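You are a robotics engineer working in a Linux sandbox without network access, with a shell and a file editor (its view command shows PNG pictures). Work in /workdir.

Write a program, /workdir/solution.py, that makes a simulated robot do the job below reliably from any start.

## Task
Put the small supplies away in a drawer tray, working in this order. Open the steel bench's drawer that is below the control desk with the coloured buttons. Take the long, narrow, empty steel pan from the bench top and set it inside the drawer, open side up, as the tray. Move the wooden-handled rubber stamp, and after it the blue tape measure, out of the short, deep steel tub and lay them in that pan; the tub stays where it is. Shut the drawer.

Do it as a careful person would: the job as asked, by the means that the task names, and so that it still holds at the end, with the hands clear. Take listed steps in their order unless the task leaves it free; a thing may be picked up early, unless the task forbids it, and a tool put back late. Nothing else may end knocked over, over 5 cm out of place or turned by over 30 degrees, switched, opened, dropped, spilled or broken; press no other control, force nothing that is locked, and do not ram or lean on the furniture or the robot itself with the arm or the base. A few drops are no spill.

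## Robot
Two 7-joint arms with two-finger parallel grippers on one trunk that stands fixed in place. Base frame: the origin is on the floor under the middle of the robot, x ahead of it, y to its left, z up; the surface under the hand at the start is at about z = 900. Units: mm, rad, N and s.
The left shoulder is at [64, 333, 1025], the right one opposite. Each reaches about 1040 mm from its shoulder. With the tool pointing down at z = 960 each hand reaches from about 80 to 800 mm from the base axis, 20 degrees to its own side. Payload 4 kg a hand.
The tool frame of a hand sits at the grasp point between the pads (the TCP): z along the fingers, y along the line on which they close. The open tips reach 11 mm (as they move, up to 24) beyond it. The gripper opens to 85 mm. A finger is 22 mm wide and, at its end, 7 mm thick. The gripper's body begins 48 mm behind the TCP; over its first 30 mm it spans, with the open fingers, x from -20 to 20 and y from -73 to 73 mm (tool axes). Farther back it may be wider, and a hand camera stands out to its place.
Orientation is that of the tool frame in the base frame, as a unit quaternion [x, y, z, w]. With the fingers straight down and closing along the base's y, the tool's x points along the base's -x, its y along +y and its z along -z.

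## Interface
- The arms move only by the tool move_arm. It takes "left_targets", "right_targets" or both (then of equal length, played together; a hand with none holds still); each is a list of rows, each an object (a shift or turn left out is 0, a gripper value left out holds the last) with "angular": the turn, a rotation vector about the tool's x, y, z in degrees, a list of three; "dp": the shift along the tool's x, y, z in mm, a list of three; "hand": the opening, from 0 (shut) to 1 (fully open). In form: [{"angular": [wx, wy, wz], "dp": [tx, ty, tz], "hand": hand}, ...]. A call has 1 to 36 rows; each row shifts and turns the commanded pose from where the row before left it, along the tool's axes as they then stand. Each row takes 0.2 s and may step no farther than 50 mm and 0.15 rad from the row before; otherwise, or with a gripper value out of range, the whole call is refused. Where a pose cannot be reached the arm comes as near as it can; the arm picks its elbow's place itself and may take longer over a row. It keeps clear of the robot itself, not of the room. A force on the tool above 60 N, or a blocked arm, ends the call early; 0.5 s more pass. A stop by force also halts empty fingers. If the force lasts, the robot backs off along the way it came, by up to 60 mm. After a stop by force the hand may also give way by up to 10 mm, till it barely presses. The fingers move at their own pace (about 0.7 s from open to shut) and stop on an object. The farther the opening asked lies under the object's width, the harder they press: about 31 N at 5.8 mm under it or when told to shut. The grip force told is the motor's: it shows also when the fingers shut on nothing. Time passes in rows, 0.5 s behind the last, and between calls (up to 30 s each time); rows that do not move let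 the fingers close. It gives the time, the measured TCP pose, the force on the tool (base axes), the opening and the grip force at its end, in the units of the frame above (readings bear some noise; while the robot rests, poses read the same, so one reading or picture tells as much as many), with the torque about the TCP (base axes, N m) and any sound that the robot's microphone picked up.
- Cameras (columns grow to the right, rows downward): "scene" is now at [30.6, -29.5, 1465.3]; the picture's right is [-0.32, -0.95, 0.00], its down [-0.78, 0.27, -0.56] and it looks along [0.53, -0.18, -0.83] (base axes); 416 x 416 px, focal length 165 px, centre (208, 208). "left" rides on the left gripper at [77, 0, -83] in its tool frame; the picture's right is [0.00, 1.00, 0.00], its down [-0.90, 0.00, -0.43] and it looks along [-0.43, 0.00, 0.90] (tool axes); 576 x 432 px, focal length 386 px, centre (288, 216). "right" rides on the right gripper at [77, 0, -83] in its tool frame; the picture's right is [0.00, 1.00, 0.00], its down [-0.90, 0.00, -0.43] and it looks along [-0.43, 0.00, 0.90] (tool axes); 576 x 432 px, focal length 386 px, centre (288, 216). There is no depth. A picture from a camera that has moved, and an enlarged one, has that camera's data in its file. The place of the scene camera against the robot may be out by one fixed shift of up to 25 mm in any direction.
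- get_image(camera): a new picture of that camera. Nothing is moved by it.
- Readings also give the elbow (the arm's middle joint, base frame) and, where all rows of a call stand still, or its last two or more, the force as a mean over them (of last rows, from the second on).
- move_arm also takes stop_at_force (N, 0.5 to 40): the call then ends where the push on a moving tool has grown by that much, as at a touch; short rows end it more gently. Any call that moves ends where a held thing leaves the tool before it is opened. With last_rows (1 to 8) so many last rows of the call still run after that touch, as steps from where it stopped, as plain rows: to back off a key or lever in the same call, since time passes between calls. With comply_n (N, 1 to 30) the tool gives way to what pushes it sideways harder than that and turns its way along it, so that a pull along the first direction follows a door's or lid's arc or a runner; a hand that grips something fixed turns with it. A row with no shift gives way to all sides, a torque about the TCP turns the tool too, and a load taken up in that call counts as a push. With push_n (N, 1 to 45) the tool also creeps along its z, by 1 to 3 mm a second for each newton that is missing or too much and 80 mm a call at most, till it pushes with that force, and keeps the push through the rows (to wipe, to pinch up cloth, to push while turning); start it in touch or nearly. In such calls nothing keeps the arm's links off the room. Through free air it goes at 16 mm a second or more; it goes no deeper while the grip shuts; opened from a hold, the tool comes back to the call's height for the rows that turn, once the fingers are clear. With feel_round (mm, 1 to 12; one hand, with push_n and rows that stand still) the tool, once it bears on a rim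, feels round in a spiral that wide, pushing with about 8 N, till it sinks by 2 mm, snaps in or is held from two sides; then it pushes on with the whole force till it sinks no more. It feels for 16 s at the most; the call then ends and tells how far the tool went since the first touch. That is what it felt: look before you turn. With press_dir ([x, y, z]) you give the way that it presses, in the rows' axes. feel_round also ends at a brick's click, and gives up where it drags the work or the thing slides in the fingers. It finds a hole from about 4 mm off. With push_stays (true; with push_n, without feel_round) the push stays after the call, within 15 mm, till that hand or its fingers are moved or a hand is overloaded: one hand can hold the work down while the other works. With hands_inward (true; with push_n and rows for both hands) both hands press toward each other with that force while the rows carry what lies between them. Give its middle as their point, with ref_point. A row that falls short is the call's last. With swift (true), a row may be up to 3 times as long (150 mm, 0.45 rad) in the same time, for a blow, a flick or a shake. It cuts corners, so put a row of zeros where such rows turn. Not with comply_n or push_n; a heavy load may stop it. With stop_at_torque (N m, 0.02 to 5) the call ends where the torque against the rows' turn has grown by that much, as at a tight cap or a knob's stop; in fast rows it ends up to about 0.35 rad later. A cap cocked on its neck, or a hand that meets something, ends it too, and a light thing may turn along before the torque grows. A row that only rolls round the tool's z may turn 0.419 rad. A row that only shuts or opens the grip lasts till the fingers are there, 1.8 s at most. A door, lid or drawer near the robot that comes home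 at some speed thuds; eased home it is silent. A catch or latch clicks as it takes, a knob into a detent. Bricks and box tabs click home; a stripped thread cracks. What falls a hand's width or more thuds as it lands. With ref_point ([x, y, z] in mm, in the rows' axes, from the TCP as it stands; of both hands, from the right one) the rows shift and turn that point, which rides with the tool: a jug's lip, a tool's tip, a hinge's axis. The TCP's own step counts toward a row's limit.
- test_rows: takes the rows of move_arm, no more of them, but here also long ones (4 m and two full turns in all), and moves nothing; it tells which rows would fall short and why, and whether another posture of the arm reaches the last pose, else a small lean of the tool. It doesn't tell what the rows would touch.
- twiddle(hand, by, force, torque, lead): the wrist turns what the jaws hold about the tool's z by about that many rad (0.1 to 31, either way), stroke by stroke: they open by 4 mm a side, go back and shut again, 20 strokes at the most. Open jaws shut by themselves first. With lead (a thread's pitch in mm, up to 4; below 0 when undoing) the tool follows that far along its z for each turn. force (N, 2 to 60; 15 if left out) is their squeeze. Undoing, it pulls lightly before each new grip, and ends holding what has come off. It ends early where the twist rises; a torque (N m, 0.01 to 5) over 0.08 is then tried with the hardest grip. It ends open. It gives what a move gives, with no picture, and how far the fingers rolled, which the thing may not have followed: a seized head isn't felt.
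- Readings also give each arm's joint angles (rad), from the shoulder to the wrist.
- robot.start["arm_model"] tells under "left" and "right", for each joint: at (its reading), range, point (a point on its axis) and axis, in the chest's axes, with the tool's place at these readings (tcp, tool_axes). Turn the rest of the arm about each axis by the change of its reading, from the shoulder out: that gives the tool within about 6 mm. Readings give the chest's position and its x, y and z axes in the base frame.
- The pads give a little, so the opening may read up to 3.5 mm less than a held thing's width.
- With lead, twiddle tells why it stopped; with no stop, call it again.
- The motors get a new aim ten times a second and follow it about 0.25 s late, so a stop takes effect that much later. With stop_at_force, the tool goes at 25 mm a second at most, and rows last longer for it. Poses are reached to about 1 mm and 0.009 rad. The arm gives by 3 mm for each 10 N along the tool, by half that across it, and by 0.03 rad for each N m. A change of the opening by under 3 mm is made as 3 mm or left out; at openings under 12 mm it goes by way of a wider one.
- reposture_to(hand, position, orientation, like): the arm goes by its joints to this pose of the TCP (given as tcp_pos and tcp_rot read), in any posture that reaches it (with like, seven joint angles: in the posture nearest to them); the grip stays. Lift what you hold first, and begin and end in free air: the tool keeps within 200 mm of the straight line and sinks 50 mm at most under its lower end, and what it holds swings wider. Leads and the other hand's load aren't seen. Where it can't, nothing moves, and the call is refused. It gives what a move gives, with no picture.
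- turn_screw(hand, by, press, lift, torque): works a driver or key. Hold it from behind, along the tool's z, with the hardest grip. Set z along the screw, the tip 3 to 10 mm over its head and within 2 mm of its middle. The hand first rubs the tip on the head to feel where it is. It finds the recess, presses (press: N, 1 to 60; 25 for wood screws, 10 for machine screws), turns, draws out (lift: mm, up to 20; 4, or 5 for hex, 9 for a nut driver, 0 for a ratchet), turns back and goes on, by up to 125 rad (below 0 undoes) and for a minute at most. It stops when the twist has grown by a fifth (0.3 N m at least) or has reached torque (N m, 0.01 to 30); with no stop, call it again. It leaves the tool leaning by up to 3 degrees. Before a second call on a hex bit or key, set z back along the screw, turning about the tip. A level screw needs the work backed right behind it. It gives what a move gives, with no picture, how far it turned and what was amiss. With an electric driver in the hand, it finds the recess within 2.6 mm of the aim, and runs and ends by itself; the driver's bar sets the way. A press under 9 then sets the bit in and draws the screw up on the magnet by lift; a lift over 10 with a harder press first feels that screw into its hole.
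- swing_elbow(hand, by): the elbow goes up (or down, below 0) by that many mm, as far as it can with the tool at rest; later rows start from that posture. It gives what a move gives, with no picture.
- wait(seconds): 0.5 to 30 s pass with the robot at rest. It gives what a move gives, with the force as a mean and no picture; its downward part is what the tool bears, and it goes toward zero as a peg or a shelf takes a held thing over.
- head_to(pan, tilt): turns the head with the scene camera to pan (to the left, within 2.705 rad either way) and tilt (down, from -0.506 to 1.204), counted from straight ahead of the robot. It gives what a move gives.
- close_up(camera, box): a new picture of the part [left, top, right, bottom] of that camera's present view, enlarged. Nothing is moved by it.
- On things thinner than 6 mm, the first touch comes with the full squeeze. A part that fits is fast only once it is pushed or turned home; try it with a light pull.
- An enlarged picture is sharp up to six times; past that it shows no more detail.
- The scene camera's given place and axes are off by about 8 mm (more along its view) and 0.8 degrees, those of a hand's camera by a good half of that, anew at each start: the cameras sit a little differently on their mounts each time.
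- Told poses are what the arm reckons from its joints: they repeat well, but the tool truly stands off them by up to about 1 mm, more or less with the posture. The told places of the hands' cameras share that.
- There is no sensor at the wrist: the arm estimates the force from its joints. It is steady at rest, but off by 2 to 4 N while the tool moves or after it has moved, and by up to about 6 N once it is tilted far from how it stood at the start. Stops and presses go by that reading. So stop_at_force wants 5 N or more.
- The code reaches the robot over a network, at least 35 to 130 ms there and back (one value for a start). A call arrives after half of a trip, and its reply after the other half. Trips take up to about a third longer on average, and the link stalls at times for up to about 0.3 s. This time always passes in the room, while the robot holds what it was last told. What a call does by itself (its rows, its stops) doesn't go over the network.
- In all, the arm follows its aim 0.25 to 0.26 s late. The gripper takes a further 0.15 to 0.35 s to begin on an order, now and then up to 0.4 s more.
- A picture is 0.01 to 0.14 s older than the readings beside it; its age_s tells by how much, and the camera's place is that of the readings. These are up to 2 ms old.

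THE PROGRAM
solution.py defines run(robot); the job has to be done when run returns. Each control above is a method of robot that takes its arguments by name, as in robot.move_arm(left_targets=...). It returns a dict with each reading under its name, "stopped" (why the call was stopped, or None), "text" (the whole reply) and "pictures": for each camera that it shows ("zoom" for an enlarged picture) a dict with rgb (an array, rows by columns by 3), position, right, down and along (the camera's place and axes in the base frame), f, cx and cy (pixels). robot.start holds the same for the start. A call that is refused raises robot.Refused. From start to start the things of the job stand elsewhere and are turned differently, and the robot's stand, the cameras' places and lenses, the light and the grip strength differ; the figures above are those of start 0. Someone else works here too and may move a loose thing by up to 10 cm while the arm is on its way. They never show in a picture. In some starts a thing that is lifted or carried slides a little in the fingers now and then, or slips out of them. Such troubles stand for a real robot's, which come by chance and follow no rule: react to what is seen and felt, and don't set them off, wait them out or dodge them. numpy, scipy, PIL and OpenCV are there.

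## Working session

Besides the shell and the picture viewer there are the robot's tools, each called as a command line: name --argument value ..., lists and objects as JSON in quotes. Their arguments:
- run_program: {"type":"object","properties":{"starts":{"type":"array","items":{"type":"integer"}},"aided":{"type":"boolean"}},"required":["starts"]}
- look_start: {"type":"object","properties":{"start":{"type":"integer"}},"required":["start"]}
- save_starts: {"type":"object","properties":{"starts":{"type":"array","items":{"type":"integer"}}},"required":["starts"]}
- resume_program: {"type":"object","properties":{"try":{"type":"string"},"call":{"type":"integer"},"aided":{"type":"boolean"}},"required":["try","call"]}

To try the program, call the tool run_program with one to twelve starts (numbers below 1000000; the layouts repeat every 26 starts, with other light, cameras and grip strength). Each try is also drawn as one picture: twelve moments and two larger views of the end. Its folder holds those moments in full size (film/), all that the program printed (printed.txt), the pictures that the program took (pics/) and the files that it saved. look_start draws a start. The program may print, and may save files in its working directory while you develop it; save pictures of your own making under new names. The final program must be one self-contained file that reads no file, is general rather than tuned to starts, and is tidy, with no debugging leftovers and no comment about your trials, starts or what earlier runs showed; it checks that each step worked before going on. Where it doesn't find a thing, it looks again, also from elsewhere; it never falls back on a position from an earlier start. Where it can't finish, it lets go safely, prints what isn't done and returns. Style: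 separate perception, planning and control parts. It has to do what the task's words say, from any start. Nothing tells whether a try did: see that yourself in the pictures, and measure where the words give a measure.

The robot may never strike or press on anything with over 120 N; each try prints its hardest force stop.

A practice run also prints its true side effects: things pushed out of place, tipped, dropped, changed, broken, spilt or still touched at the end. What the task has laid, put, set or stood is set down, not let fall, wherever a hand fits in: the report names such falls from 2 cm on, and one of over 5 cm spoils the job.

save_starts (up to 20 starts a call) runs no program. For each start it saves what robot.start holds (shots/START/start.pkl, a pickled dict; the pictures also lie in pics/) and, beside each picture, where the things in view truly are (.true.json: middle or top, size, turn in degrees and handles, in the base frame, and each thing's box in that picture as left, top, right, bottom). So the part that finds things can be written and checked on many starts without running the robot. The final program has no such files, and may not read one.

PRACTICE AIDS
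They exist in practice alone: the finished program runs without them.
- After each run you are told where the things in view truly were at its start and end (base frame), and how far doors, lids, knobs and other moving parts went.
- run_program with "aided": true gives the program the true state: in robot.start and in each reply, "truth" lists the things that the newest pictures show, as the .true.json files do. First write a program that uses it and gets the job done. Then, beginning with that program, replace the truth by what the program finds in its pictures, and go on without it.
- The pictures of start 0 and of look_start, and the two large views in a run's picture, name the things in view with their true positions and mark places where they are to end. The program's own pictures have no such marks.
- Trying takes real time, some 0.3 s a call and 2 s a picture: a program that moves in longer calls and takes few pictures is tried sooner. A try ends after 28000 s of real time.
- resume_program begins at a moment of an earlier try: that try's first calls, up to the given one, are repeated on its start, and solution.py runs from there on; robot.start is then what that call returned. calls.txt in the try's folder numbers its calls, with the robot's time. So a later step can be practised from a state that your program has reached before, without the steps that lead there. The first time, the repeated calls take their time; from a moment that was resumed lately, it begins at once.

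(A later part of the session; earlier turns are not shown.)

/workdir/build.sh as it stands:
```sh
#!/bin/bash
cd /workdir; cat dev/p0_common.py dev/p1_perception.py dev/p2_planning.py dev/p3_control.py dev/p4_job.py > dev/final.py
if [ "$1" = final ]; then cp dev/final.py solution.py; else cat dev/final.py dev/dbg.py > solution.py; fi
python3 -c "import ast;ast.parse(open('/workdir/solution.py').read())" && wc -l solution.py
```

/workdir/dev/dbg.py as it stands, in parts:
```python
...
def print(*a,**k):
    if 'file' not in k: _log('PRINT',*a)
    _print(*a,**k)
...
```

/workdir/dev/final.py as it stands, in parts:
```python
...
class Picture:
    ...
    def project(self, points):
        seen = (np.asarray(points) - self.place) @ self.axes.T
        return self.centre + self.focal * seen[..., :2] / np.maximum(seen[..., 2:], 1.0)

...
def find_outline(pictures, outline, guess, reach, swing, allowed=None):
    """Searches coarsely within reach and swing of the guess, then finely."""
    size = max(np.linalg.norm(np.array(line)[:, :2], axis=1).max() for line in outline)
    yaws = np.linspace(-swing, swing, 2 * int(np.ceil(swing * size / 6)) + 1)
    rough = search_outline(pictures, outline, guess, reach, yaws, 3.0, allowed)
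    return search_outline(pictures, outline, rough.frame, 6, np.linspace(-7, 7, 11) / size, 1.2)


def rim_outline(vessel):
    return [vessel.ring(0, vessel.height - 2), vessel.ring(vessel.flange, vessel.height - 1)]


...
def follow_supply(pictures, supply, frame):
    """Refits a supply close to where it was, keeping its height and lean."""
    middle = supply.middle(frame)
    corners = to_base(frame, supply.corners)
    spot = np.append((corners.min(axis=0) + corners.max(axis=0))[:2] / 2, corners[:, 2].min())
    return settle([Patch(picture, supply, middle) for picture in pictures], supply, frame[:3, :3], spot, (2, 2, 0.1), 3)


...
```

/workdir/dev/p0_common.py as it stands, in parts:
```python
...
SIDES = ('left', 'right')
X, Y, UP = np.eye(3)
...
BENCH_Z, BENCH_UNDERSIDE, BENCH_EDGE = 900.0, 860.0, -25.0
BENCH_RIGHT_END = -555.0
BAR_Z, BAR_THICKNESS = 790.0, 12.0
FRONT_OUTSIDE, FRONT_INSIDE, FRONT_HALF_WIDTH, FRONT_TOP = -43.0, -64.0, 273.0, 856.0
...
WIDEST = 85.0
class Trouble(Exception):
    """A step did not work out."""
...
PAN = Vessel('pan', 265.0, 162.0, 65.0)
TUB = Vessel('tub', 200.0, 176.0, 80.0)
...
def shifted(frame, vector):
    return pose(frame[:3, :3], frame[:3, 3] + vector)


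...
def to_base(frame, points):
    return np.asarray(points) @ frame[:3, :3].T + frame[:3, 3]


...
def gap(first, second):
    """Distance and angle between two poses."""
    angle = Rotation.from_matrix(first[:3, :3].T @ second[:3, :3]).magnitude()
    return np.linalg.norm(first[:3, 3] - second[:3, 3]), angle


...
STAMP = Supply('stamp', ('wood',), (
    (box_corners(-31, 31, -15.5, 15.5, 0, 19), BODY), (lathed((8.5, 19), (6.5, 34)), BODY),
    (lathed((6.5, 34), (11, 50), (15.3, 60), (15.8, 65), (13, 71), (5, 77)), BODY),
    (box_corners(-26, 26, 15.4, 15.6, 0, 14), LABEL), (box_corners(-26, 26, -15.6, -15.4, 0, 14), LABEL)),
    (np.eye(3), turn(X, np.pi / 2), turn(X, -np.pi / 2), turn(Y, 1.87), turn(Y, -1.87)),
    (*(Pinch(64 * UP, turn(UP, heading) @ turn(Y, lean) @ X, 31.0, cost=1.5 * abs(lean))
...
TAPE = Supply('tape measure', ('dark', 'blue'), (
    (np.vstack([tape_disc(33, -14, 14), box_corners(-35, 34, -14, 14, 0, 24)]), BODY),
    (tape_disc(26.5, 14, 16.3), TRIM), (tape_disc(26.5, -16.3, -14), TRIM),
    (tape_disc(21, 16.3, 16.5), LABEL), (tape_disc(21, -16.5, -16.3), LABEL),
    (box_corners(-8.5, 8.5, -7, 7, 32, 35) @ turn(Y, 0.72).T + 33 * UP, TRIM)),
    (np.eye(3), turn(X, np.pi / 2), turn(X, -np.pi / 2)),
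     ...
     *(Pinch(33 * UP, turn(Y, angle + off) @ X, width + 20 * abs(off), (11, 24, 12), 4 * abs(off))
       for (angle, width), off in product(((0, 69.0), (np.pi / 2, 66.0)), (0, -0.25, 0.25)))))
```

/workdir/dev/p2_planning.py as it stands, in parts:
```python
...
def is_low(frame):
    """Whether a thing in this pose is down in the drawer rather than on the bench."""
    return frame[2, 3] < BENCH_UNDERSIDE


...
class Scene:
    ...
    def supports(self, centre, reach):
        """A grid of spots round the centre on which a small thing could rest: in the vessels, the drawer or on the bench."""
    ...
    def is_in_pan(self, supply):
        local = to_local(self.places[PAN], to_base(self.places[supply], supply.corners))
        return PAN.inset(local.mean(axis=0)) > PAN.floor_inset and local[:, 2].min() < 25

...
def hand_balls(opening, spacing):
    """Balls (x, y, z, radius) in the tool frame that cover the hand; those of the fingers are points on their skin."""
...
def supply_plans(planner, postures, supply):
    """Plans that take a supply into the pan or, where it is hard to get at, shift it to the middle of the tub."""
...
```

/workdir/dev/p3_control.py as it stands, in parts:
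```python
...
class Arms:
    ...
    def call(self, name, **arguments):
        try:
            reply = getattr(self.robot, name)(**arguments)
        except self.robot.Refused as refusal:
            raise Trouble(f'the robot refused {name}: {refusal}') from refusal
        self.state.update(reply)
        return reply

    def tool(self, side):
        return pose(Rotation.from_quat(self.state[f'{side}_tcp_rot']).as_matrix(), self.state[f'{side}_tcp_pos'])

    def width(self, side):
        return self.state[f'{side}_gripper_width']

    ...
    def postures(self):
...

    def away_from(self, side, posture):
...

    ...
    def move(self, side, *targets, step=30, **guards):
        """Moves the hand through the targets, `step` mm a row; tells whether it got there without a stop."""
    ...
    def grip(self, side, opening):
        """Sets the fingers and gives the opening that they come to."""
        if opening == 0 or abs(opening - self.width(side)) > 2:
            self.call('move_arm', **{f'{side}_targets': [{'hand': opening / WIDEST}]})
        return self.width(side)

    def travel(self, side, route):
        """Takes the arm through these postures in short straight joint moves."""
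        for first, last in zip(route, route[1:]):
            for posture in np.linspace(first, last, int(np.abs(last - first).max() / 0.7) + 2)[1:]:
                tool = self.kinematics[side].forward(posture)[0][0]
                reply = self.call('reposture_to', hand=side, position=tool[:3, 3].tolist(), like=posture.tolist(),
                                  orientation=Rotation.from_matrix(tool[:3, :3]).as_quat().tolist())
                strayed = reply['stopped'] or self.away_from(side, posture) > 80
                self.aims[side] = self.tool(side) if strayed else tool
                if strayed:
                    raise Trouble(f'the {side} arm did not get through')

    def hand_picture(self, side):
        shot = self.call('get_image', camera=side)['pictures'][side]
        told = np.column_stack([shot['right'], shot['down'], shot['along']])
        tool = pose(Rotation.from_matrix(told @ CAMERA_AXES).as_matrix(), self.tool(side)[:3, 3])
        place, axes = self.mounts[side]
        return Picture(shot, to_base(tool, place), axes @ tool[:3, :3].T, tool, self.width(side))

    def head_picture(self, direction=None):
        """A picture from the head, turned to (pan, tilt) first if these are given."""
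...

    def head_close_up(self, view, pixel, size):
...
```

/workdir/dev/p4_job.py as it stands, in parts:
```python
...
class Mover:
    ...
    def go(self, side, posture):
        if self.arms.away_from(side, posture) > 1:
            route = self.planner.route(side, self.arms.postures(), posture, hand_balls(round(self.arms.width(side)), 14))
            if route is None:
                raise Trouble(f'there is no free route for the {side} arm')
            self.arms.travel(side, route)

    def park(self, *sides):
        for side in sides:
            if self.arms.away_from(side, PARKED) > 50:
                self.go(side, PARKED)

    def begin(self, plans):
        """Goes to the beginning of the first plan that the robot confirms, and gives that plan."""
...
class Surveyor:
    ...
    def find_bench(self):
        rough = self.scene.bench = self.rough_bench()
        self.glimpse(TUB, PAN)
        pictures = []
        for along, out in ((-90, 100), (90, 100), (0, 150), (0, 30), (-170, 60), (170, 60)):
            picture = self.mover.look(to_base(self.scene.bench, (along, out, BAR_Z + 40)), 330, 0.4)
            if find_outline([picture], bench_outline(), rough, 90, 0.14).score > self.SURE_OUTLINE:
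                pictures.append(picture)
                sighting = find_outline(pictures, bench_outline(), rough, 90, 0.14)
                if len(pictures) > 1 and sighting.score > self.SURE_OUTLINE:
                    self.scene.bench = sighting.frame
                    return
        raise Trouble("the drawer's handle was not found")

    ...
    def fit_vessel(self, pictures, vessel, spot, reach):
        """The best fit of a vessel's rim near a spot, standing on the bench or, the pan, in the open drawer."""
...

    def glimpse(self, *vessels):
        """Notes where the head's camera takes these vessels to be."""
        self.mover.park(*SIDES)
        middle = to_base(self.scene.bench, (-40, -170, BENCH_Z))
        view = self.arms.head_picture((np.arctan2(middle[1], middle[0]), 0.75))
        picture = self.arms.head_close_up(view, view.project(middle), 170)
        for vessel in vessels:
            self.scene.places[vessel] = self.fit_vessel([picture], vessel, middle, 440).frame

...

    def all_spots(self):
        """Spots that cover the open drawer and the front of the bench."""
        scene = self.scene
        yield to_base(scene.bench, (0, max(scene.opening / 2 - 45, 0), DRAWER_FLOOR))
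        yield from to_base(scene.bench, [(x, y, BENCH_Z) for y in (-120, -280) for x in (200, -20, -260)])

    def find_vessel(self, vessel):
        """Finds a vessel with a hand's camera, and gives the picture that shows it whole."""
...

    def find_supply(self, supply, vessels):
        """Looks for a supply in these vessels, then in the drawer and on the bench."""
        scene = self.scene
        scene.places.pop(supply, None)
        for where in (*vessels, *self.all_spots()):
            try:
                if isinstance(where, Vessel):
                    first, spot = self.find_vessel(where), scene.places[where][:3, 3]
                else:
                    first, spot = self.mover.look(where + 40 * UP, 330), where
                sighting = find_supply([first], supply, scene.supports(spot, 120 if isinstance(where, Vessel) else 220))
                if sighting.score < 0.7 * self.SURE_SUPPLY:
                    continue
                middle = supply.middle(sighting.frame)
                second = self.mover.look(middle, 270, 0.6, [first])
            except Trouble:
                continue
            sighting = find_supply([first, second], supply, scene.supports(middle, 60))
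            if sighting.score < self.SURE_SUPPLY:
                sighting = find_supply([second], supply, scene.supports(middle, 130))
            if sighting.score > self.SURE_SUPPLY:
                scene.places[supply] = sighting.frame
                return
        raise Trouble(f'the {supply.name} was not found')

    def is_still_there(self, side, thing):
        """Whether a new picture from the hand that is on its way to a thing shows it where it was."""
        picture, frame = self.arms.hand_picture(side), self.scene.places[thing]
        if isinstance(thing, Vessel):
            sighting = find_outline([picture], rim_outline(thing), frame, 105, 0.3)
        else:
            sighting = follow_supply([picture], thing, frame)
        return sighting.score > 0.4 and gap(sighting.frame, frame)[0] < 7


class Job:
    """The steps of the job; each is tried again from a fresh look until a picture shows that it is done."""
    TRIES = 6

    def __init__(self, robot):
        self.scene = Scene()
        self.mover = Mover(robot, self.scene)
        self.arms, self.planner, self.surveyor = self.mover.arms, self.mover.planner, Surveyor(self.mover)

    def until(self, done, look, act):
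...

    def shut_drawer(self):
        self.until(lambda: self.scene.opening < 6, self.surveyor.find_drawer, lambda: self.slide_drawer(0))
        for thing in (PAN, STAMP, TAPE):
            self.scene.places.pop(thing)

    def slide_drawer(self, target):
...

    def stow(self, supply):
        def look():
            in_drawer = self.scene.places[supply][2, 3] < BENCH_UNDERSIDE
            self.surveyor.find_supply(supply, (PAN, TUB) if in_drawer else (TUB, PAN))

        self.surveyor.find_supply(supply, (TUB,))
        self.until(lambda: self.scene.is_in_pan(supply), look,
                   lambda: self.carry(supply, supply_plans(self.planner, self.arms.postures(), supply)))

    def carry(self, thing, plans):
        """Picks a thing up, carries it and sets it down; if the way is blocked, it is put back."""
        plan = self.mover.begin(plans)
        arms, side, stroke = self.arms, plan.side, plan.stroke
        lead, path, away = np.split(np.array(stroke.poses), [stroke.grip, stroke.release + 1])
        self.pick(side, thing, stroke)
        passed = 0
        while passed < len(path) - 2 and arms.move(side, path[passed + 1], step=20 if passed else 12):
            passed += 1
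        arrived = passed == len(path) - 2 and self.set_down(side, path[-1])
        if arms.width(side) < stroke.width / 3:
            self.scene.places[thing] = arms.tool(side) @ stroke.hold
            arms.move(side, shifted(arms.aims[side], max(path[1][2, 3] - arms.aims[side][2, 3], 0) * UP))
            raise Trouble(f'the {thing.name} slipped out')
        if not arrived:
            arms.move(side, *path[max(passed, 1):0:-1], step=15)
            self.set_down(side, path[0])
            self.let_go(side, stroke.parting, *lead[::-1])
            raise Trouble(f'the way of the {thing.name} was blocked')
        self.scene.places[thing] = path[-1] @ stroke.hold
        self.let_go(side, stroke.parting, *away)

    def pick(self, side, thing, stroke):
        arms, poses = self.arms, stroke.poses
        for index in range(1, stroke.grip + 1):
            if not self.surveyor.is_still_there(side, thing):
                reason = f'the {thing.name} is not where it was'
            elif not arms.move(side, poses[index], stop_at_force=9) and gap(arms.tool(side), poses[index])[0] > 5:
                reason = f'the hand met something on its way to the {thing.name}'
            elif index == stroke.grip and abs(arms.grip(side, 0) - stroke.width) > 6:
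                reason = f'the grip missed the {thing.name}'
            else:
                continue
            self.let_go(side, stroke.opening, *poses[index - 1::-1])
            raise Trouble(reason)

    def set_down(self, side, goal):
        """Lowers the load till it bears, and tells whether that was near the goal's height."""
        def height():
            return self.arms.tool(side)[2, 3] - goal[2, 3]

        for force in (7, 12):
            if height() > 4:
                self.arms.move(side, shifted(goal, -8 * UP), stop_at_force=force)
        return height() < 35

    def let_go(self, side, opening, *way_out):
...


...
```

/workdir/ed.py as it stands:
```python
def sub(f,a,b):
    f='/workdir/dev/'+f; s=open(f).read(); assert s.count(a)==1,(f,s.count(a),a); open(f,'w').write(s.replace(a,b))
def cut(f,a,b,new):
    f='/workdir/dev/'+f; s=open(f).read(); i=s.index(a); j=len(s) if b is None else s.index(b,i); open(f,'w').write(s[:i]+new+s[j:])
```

```bash
cd /workdir && ls runs/015_start6 runs/015_start6/pics | head -40; tail -32 runs/015_start6/calls.txt | cut -c1-260
```

```text
runs/015_start6:
calls.txt
film
film.png
pics
printed.txt
solution.py
tape.png

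runs/015_start6/pics:
000_left.json
000_left.png
000_right.json
000_right.png
000_scene.json
000_scene.png
001_scene.json
001_scene.png
002_zoom.json
002_zoom.png
016_scene.json
016_scene.png
017_zoom.json
017_zoom.png
019_scene.json
019_scene.png
020_zoom.json
020_zoom.png
024_right.json
024_right.png
027_right.json
027_right.png
035_left.json
035_left.png
037_left.json
037_left.png
075_left.json
075_left.png
27 49.0 s get_image
28 52.2 s reposture_to
29 52.2 s get_image
30 55.9 s reposture_to
31 56.0 s test_rows
32 59.0 s move_arm
33 61.4 s move_arm
34 63.6 s move_arm
35 64.4 s move_arm
36 66.4 s move_arm
37 68.3 s move_arm
38 69.1 s move_arm
39 71.3 s move_arm
40 73.5 s move_arm
41 74.3 s move_arm
42 76.4 s move_arm
43 78.6 s move_arm
44 79.4 s move_arm
45 81.1 s move_arm
46 83.3 s move_arm
47 84.2 s move_arm
48 86.6 s move_arm
49 89.5 s move_arm
50 90.5 s move_arm
51 92.3 s move_arm
52 93.9 s move_arm
53 95.0 s move_arm
54 96.8 s move_arm
55 98.0 s move_arm
56 99.3 s move_arm
57 101.8 s reposture_to
58 101.9 s get_image
```

View /workdir/runs/015_start6/tape.png

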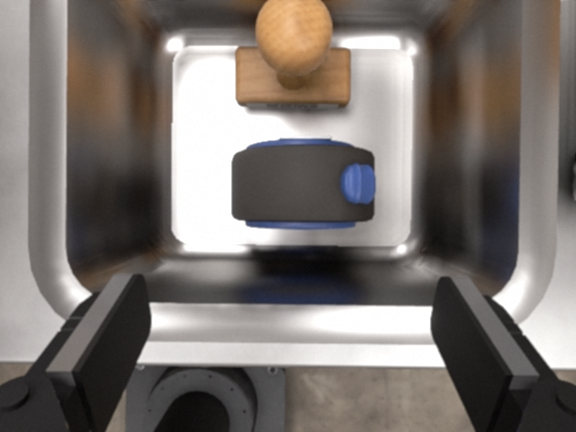

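```bash
cd /workdir && cat > solution.py <<'E'
def run(robot):
    s='left'
    def show(n,r): print(n,r[s+'_tcp_pos'],r[s+'_force'],r[s+'_gripper_width'],'STOP',r['stopped'],[(k,str(v)[:200]) for k,v in r.items() if not k.startswith(('left_','right_','chest','head','pict','text','truth','stopped')) and k!='t'])
    print(robot.start[s+'_tcp_pos'])
    for i in range(2):
        show('shut',robot.move_arm(left_targets=[{'hand':0}]))
        show('open',robot.move_arm(left_targets=[{'hand':1}]))
        show('still',robot.move_arm(left_targets=[{'dp':[0,0,0]}]))
        show('down5',robot.move_arm(left_targets=[{'dp':[0,0,5]}],stop_at_force=8))
E
```

```text
(no output)
```

resume_program --try "015_start6" --call 32 --aided true

```text
start 6: the program ran to its end; ended at 70 s after 8 calls; force stops 0; side effects: none; picture: runs/016_start6/film.png
truly, at the start (base frame, mm): stationery drawer middle [740.0, 132.0, 771.0], slid to 0.0 (shut 0.0, open 380.0); small steel pan middle [779.0, 132.0, 932.0], turned -140.0 degrees; rubber stamp middle [598.0, 272.0, 943.0], turned -45.0 degrees; small pan top [779.0, 132.0, 904.0], turned -140.0 degrees; tape measure middle [548.0, 223.0, 937.0], turned -45.0 degrees; scrap tub middle [573.0, 247.0, 940.0], turned -45.0 degrees
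truly, at the end (base frame, mm): stationery drawer middle [740.0, 132.0, 771.0], slid to 0.0 (shut 0.0, open 380.0); small steel pan middle [779.0, 132.0, 932.0], turned -140.0 degrees; rubber stamp middle [598.0, 272.0, 943.0], turned -45.0 degrees; small pan top [779.0, 132.0, 904.0], turned -140.0 degrees; tape measure middle [550.0, 222.0, 937.0], turned -48.0 degrees; scrap tub middle [573.0, 247.0, 940.0], turned -45.0 degrees; wrapped pizza middle [557.0, 649.0, 910.0], turned -57.0 degrees
truly, parts that move: stationery drawer slides from 0 (shut) to 380 (open) mm: 0 at the start, 0 to 0 on the way, 0 at the end
[547.6, 222.0, 980.5]
shut [550.0, 221.4, 994.7] [1.1, -0.2, 0.1] 0.0 STOP stopped in row 1 (left hand): the held thing left the tool; the commanded pose is now the measured one [("left joints allow a turn about the tool's z of", '[4.887, -2.793]')]
open [550.1, 221.3, 994.8] [1.0, 0.0, 0.1] 85.2 STOP None [("left joints allow a turn about the tool's z of", '[4.887, -2.793]')]
still [550.1, 221.3, 994.8] [1.0, -0.1, 0.1] 85.2 STOP None [("left joints allow a turn about the tool's z of", '[4.887, -2.793]')]
down5 [549.9, 221.4, 989.3] [2.6, 0.4, -0.2] 85.2 STOP None [("left joints allow a turn about the tool's z of", '[4.887, -2.793]')]
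shut [550.9, 221.0, 994.9] [2.0, -0.8, 7.6] 0.0 STOP None [("left joints allow a turn about the tool's z of", '[4.887, -2.793]')]
open [550.8, 221.0, 995.0] [2.2, -0.7, -0.6] 85.2 STOP None [("left joints allow a turn about the tool's z of", '[4.887, -2.793]')]
still [550.8, 221.0, 995.0] [2.2, -0.7, -0.6] 85.2 STOP None [("left joints allow a turn about the tool's z of", '[4.887, -2.793]')]
down5 [550.1, 221.7, 984.4] [1.1, -0.2, 0.1] 85.2 STOP None [("left joints allow a turn about the tool's z of", '[4.887, -2.793]')]
```

```bash
cd /workdir
cat > e4.py <<'E'
from ed import *
sub('p0_common.py','((0, 69.0), (np.pi / 2, 66.0))','((0, 70.0), (np.pi / 2, 66.0))')
sub('p3_control.py','''            self.call('move_arm', **{f'{side}_targets': [{'hand': opening / WIDEST}]})
''','''            if self.call('move_arm', **{f'{side}_targets': [{'hand': opening / WIDEST}]})['stopped']:
                self.aims[side] = self.tool(side)
''')
cut('p3_control.py','''        """Takes the arm through these postures''','''        for first, last''','''        """Takes the arm through these postures in short straight joint moves; tells whether it kept to them."""
''')
cut('p3_control.py','''                strayed = reply''','''    def hand_picture''','''                strayed = reply['stopped'] or self.away_from(side, posture) > 80
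                self.aims[side] = self.tool(side) if strayed else tool
                if reply['stopped']:
                    raise Trouble(f'the {side} arm was stopped on its way')
                if strayed:
                    return False
        return True

''')
cut('p4_job.py','''        if self.arms.away_from(side, posture) > 1:''','''    def park''','''        for _ in range(3):
            if self.arms.away_from(side, posture) < 1:
                return
            route = self.planner.route(side, self.arms.postures(), posture, hand_balls(round(self.arms.width(side)), 14))
            if route is None:
                raise Trouble(f'there is no free route for the {side} arm')
            if self.arms.travel(side, route):
                return
        raise Trouble(f'the {side} arm strayed from its route')

''')
sub('p4_job.py','''        self.glimpse(TUB, PAN)
''','''        overview = self.overview()
        for vessel in (TUB, PAN):
            self.scene.places[vessel] = self.glimpse(overview, vessel)
''')
cut('p4_job.py','''    def glimpse(self''','''    def all_spots''','''    def overview(self):
        """The head's picture of the bench, with the arms out of the way."""
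        self.mover.park(*SIDES)
        middle = to_base(self.scene.bench, BENCH_MIDDLE)
        view = self.arms.head_picture((np.arctan2(middle[1], middle[0]), 0.75))
        return self.arms.head_close_up(view, view.project(middle), 170)

    def glimpse(self, overview, vessel):
        return self.fit_vessel([overview], vessel, to_base(self.scene.bench, BENCH_MIDDLE), 440).frame

    def likely_spots(self, vessel):
        yield self.scene.places[vessel][:3, 3]
        yield self.glimpse(self.overview(), vessel)[:3, 3]
        yield from self.all_spots()

''')
sub('p0_common.py','''BENCH_RIGHT_END = -555.0
''','''BENCH_RIGHT_END, BENCH_MIDDLE = -555.0, (-40.0, -170.0, BENCH_Z)
''')
cut('p4_job.py','''    def find_supply(self, supply, vessels):''','''class Job:''','''    def find_supply(self, supply, vessels):
        """Looks for a supply in these vessels, then in the drawer and on the bench; notes the other one if it is near."""
        scene = self.scene
        scene.places.pop(supply, None)
        for where in (*vessels, *self.all_spots()):
            try:
                if isinstance(where, Vessel):
                    first, spot = self.find_vessel(where), scene.places[where][:3, 3]
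                else:
                    first, spot = self.mover.look(where + 40 * UP, 330), where
                spots = scene.supports(spot, 120 if isinstance(where, Vessel) else 220)
                sighting = find_supply([first], supply, spots)
                if sighting.score < 0.7 * self.SURE_SUPPLY:
                    continue
                middle = supply.middle(sighting.frame)
                second = self.mover.look(middle, 270, 0.6, [first])
            except Trouble:
                continue
            sighting = find_supply([first, second], supply, scene.supports(middle, 60))
            if sighting.score < self.SURE_SUPPLY:
                sighting = find_supply([second], supply, scene.supports(middle, 130))
            if sighting.score > self.SURE_SUPPLY:
                scene.places[supply] = sighting.frame
                self.note_supply(STAMP if supply is TAPE else TAPE, [first, second], spots)
                return
        raise Trouble(f'the {supply.name} was not found')

    def note_supply(self, supply, pictures, spots):
        """Notes a supply if the pictures show it on these spots, and forgets it if it was there and they do not."""
        sighting, places = find_supply(pictures, supply, spots), self.scene.places
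        if sighting.score > self.SURE_SUPPLY:
            places[supply] = sighting.frame
        elif supply in places and np.linalg.norm(spots - places[supply][:3, 3], axis=1).min() < 40:
            del places[supply]

    def refit(self, side, thing):
        """The score of a thing near its known place in a new picture from this hand, and how far off it is."""
        picture, frame = self.arms.hand_picture(side), self.scene.places[thing]
        if isinstance(thing, Vessel):
            sighting = find_outline([picture], rim_outline(thing), frame, 105, 0.3)
        else:
            sighting = follow_supply([picture], thing, frame)
        return sighting.score, gap(sighting.frame, frame)[0]

    def is_still_there(self, side, thing):
        score, shift = self.refit(side, thing)
        return score > 0.4 and shift < 7

    def is_elsewhere(self, side, thing):
        score, shift = self.refit(side, thing)
        return score > 0.6 and shift > 20


''')
cut('p4_job.py','''    def stow(self, supply):''','''    def pick(self''','''    def stow(self, supply):
        scene, surveyor = self.scene, self.surveyor

        def look():
            if not is_low(scene.places[supply]):
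                surveyor.find_vessel(PAN)
            surveyor.find_supply(supply, (PAN, TUB) if is_low(scene.places[supply]) else (TUB, PAN))

        surveyor.find_supply(supply, (TUB, PAN))
        self.until(lambda: scene.is_in_pan(supply), look,
                   lambda: self.carry(supply, supply_plans(self.planner, self.arms.postures(), supply)))

    def check_pan(self):
        """Stows again what the last look did not show in the pan."""
        for supply in (STAMP, TAPE):
            if supply not in self.scene.places or not self.scene.is_in_pan(supply):
                self.stow(supply)

    def carry(self, thing, plans):
        """Picks a thing up, carries it and sets it down; if it cannot be set down there, it is put back."""
        plan = self.mover.begin(plans)
        arms, side, stroke = self.arms, plan.side, plan.stroke
        lead, path, away = np.split(np.array(stroke.poses), [stroke.grip, stroke.release + 1])
        goal = path[-1] @ stroke.hold
        self.pick(side, thing, stroke)
        passed = 0
        while passed < len(path) - 2 and arms.move(side, path[passed + 1], step=20 if passed else 12):
            passed += 1
        arrived = (passed == len(path) - 2
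                   and not (thing is not PAN and is_low(goal) and self.surveyor.is_elsewhere(side, PAN))
                   and self.set_down(side, path[-1]))
        if arms.width(side) < stroke.width / 3:
            self.scene.places[thing] = arms.tool(side) @ stroke.hold
            arms.move(side, shifted(arms.aims[side], max(lead[0][2, 3] - arms.aims[side][2, 3], 0) * UP))
            raise Trouble(f'the {thing.name} slipped out')
        if not arrived:
            arms.move(side, *path[max(passed, 1):0:-1], step=15)
            self.set_down(side, path[0])
            self.let_go(side, stroke.parting, *lead[::-1])
            raise Trouble(f'the {thing.name} could not be set down')
        self.scene.places[thing] = goal
        self.let_go(side, stroke.parting, *away)

''')
sub('p4_job.py','''    def shut_drawer(self):
        self.until(lambda: self.scene.opening < 6, self.surveyor.find_drawer, lambda: self.slide_drawer(0))
        for thing in (PAN, STAMP, TAPE):
            self.scene.places.pop(thing)
''','''    def shut_drawer(self):
        self.check_pan()
        self.until(lambda: self.scene.opening < 4, self.surveyor.find_drawer, lambda: self.slide_drawer(0))
''')
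sub('p4_job.py','''            if height() > 4:
''','''            if height() > 1:
''')
E
python3 e4.py && ./build.sh && sed -n '/def set_down/,/def let_go/p' dev/p4_job.py && (python3 t5.py 1 10 5 6 20 7 > v/o1.txt &  python3 t5.py 2 8 8 12 2 4 10 > v/o2.txt; wait); cat v/o1.txt v/o2.txt
```

```text
1874 solution.py
    def set_down(self, side, goal):
        """Lowers the load till it bears, and tells whether that was near the goal's height."""
        def height():
            return self.arms.tool(side)[2, 3] - goal[2, 3]

        for force in (7, 12):
            if height() > 1:
                self.arms.move(side, shifted(goal, -8 * UP), stop_at_force=force)
        return height() < 35

    def let_go(self, side, opening, *way_out):
5 [  13. -343.] 71 ['r3.4', 'r4.7'] 8.3
5 [ -15. -230.] 71 ['r1.6', 'r4.8'] 7.1
5 [  -8. -250.] 71 ['r1.6', 'r4.8'] 7.2
5 [-103. -239.] 71 ['r2.1', 'r4.6'] 9.7
5 [ -66. -270.] 71 ['r1.6', 'r4.6'] 8.5
5 [ -10. -275.] 71 ['r1.6', 'r4.7'] 8.4
5 [ -40. -250.] 71 ['r1.6', 'r4.7'] 8.6
5 [ -46. -266.] 71 ['r1.5', 'r4.8'] 7.3
5 [ -43. -229.] 71 ['r1.6', 'r4.6'] 8.9
5 [  -3. -276.] 71 ['r1.6', 'r4.7'] 8.2
```

```bash
cd /workdir && python3 - <<'E'
from ed import *
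sub('p4_job.py','if height() > 1:','if height() > 4:')
E
./build.sh; cat > sm.sh <<'E'
#!/bin/bash
# summary of runs: sm.sh 017
for d in runs/$1_*; do echo "== $d"; grep -h -e PRINT -e 'Traceback' -e 'Error' -e 'REFUSED' -e 'falls short' -e 'held thing' -e 'reposture' -e sound $d/log.txt | cut -c1-190; grep -h -e 'plans [pst]' $d/log.txt | sed -e 's/\[\(-\?[0-9.]*, \)\{6\}-\?[0-9.]*\] //; s/.*plans //; s/ end \[[^]]*\]//; s/grip \[[^,]*,[^,]*,/z/; s/ measure//' | cut -c1-90 | paste -sd'|'; done
E
chmod +x sm.sh
```

```text
1874 solution.py
```

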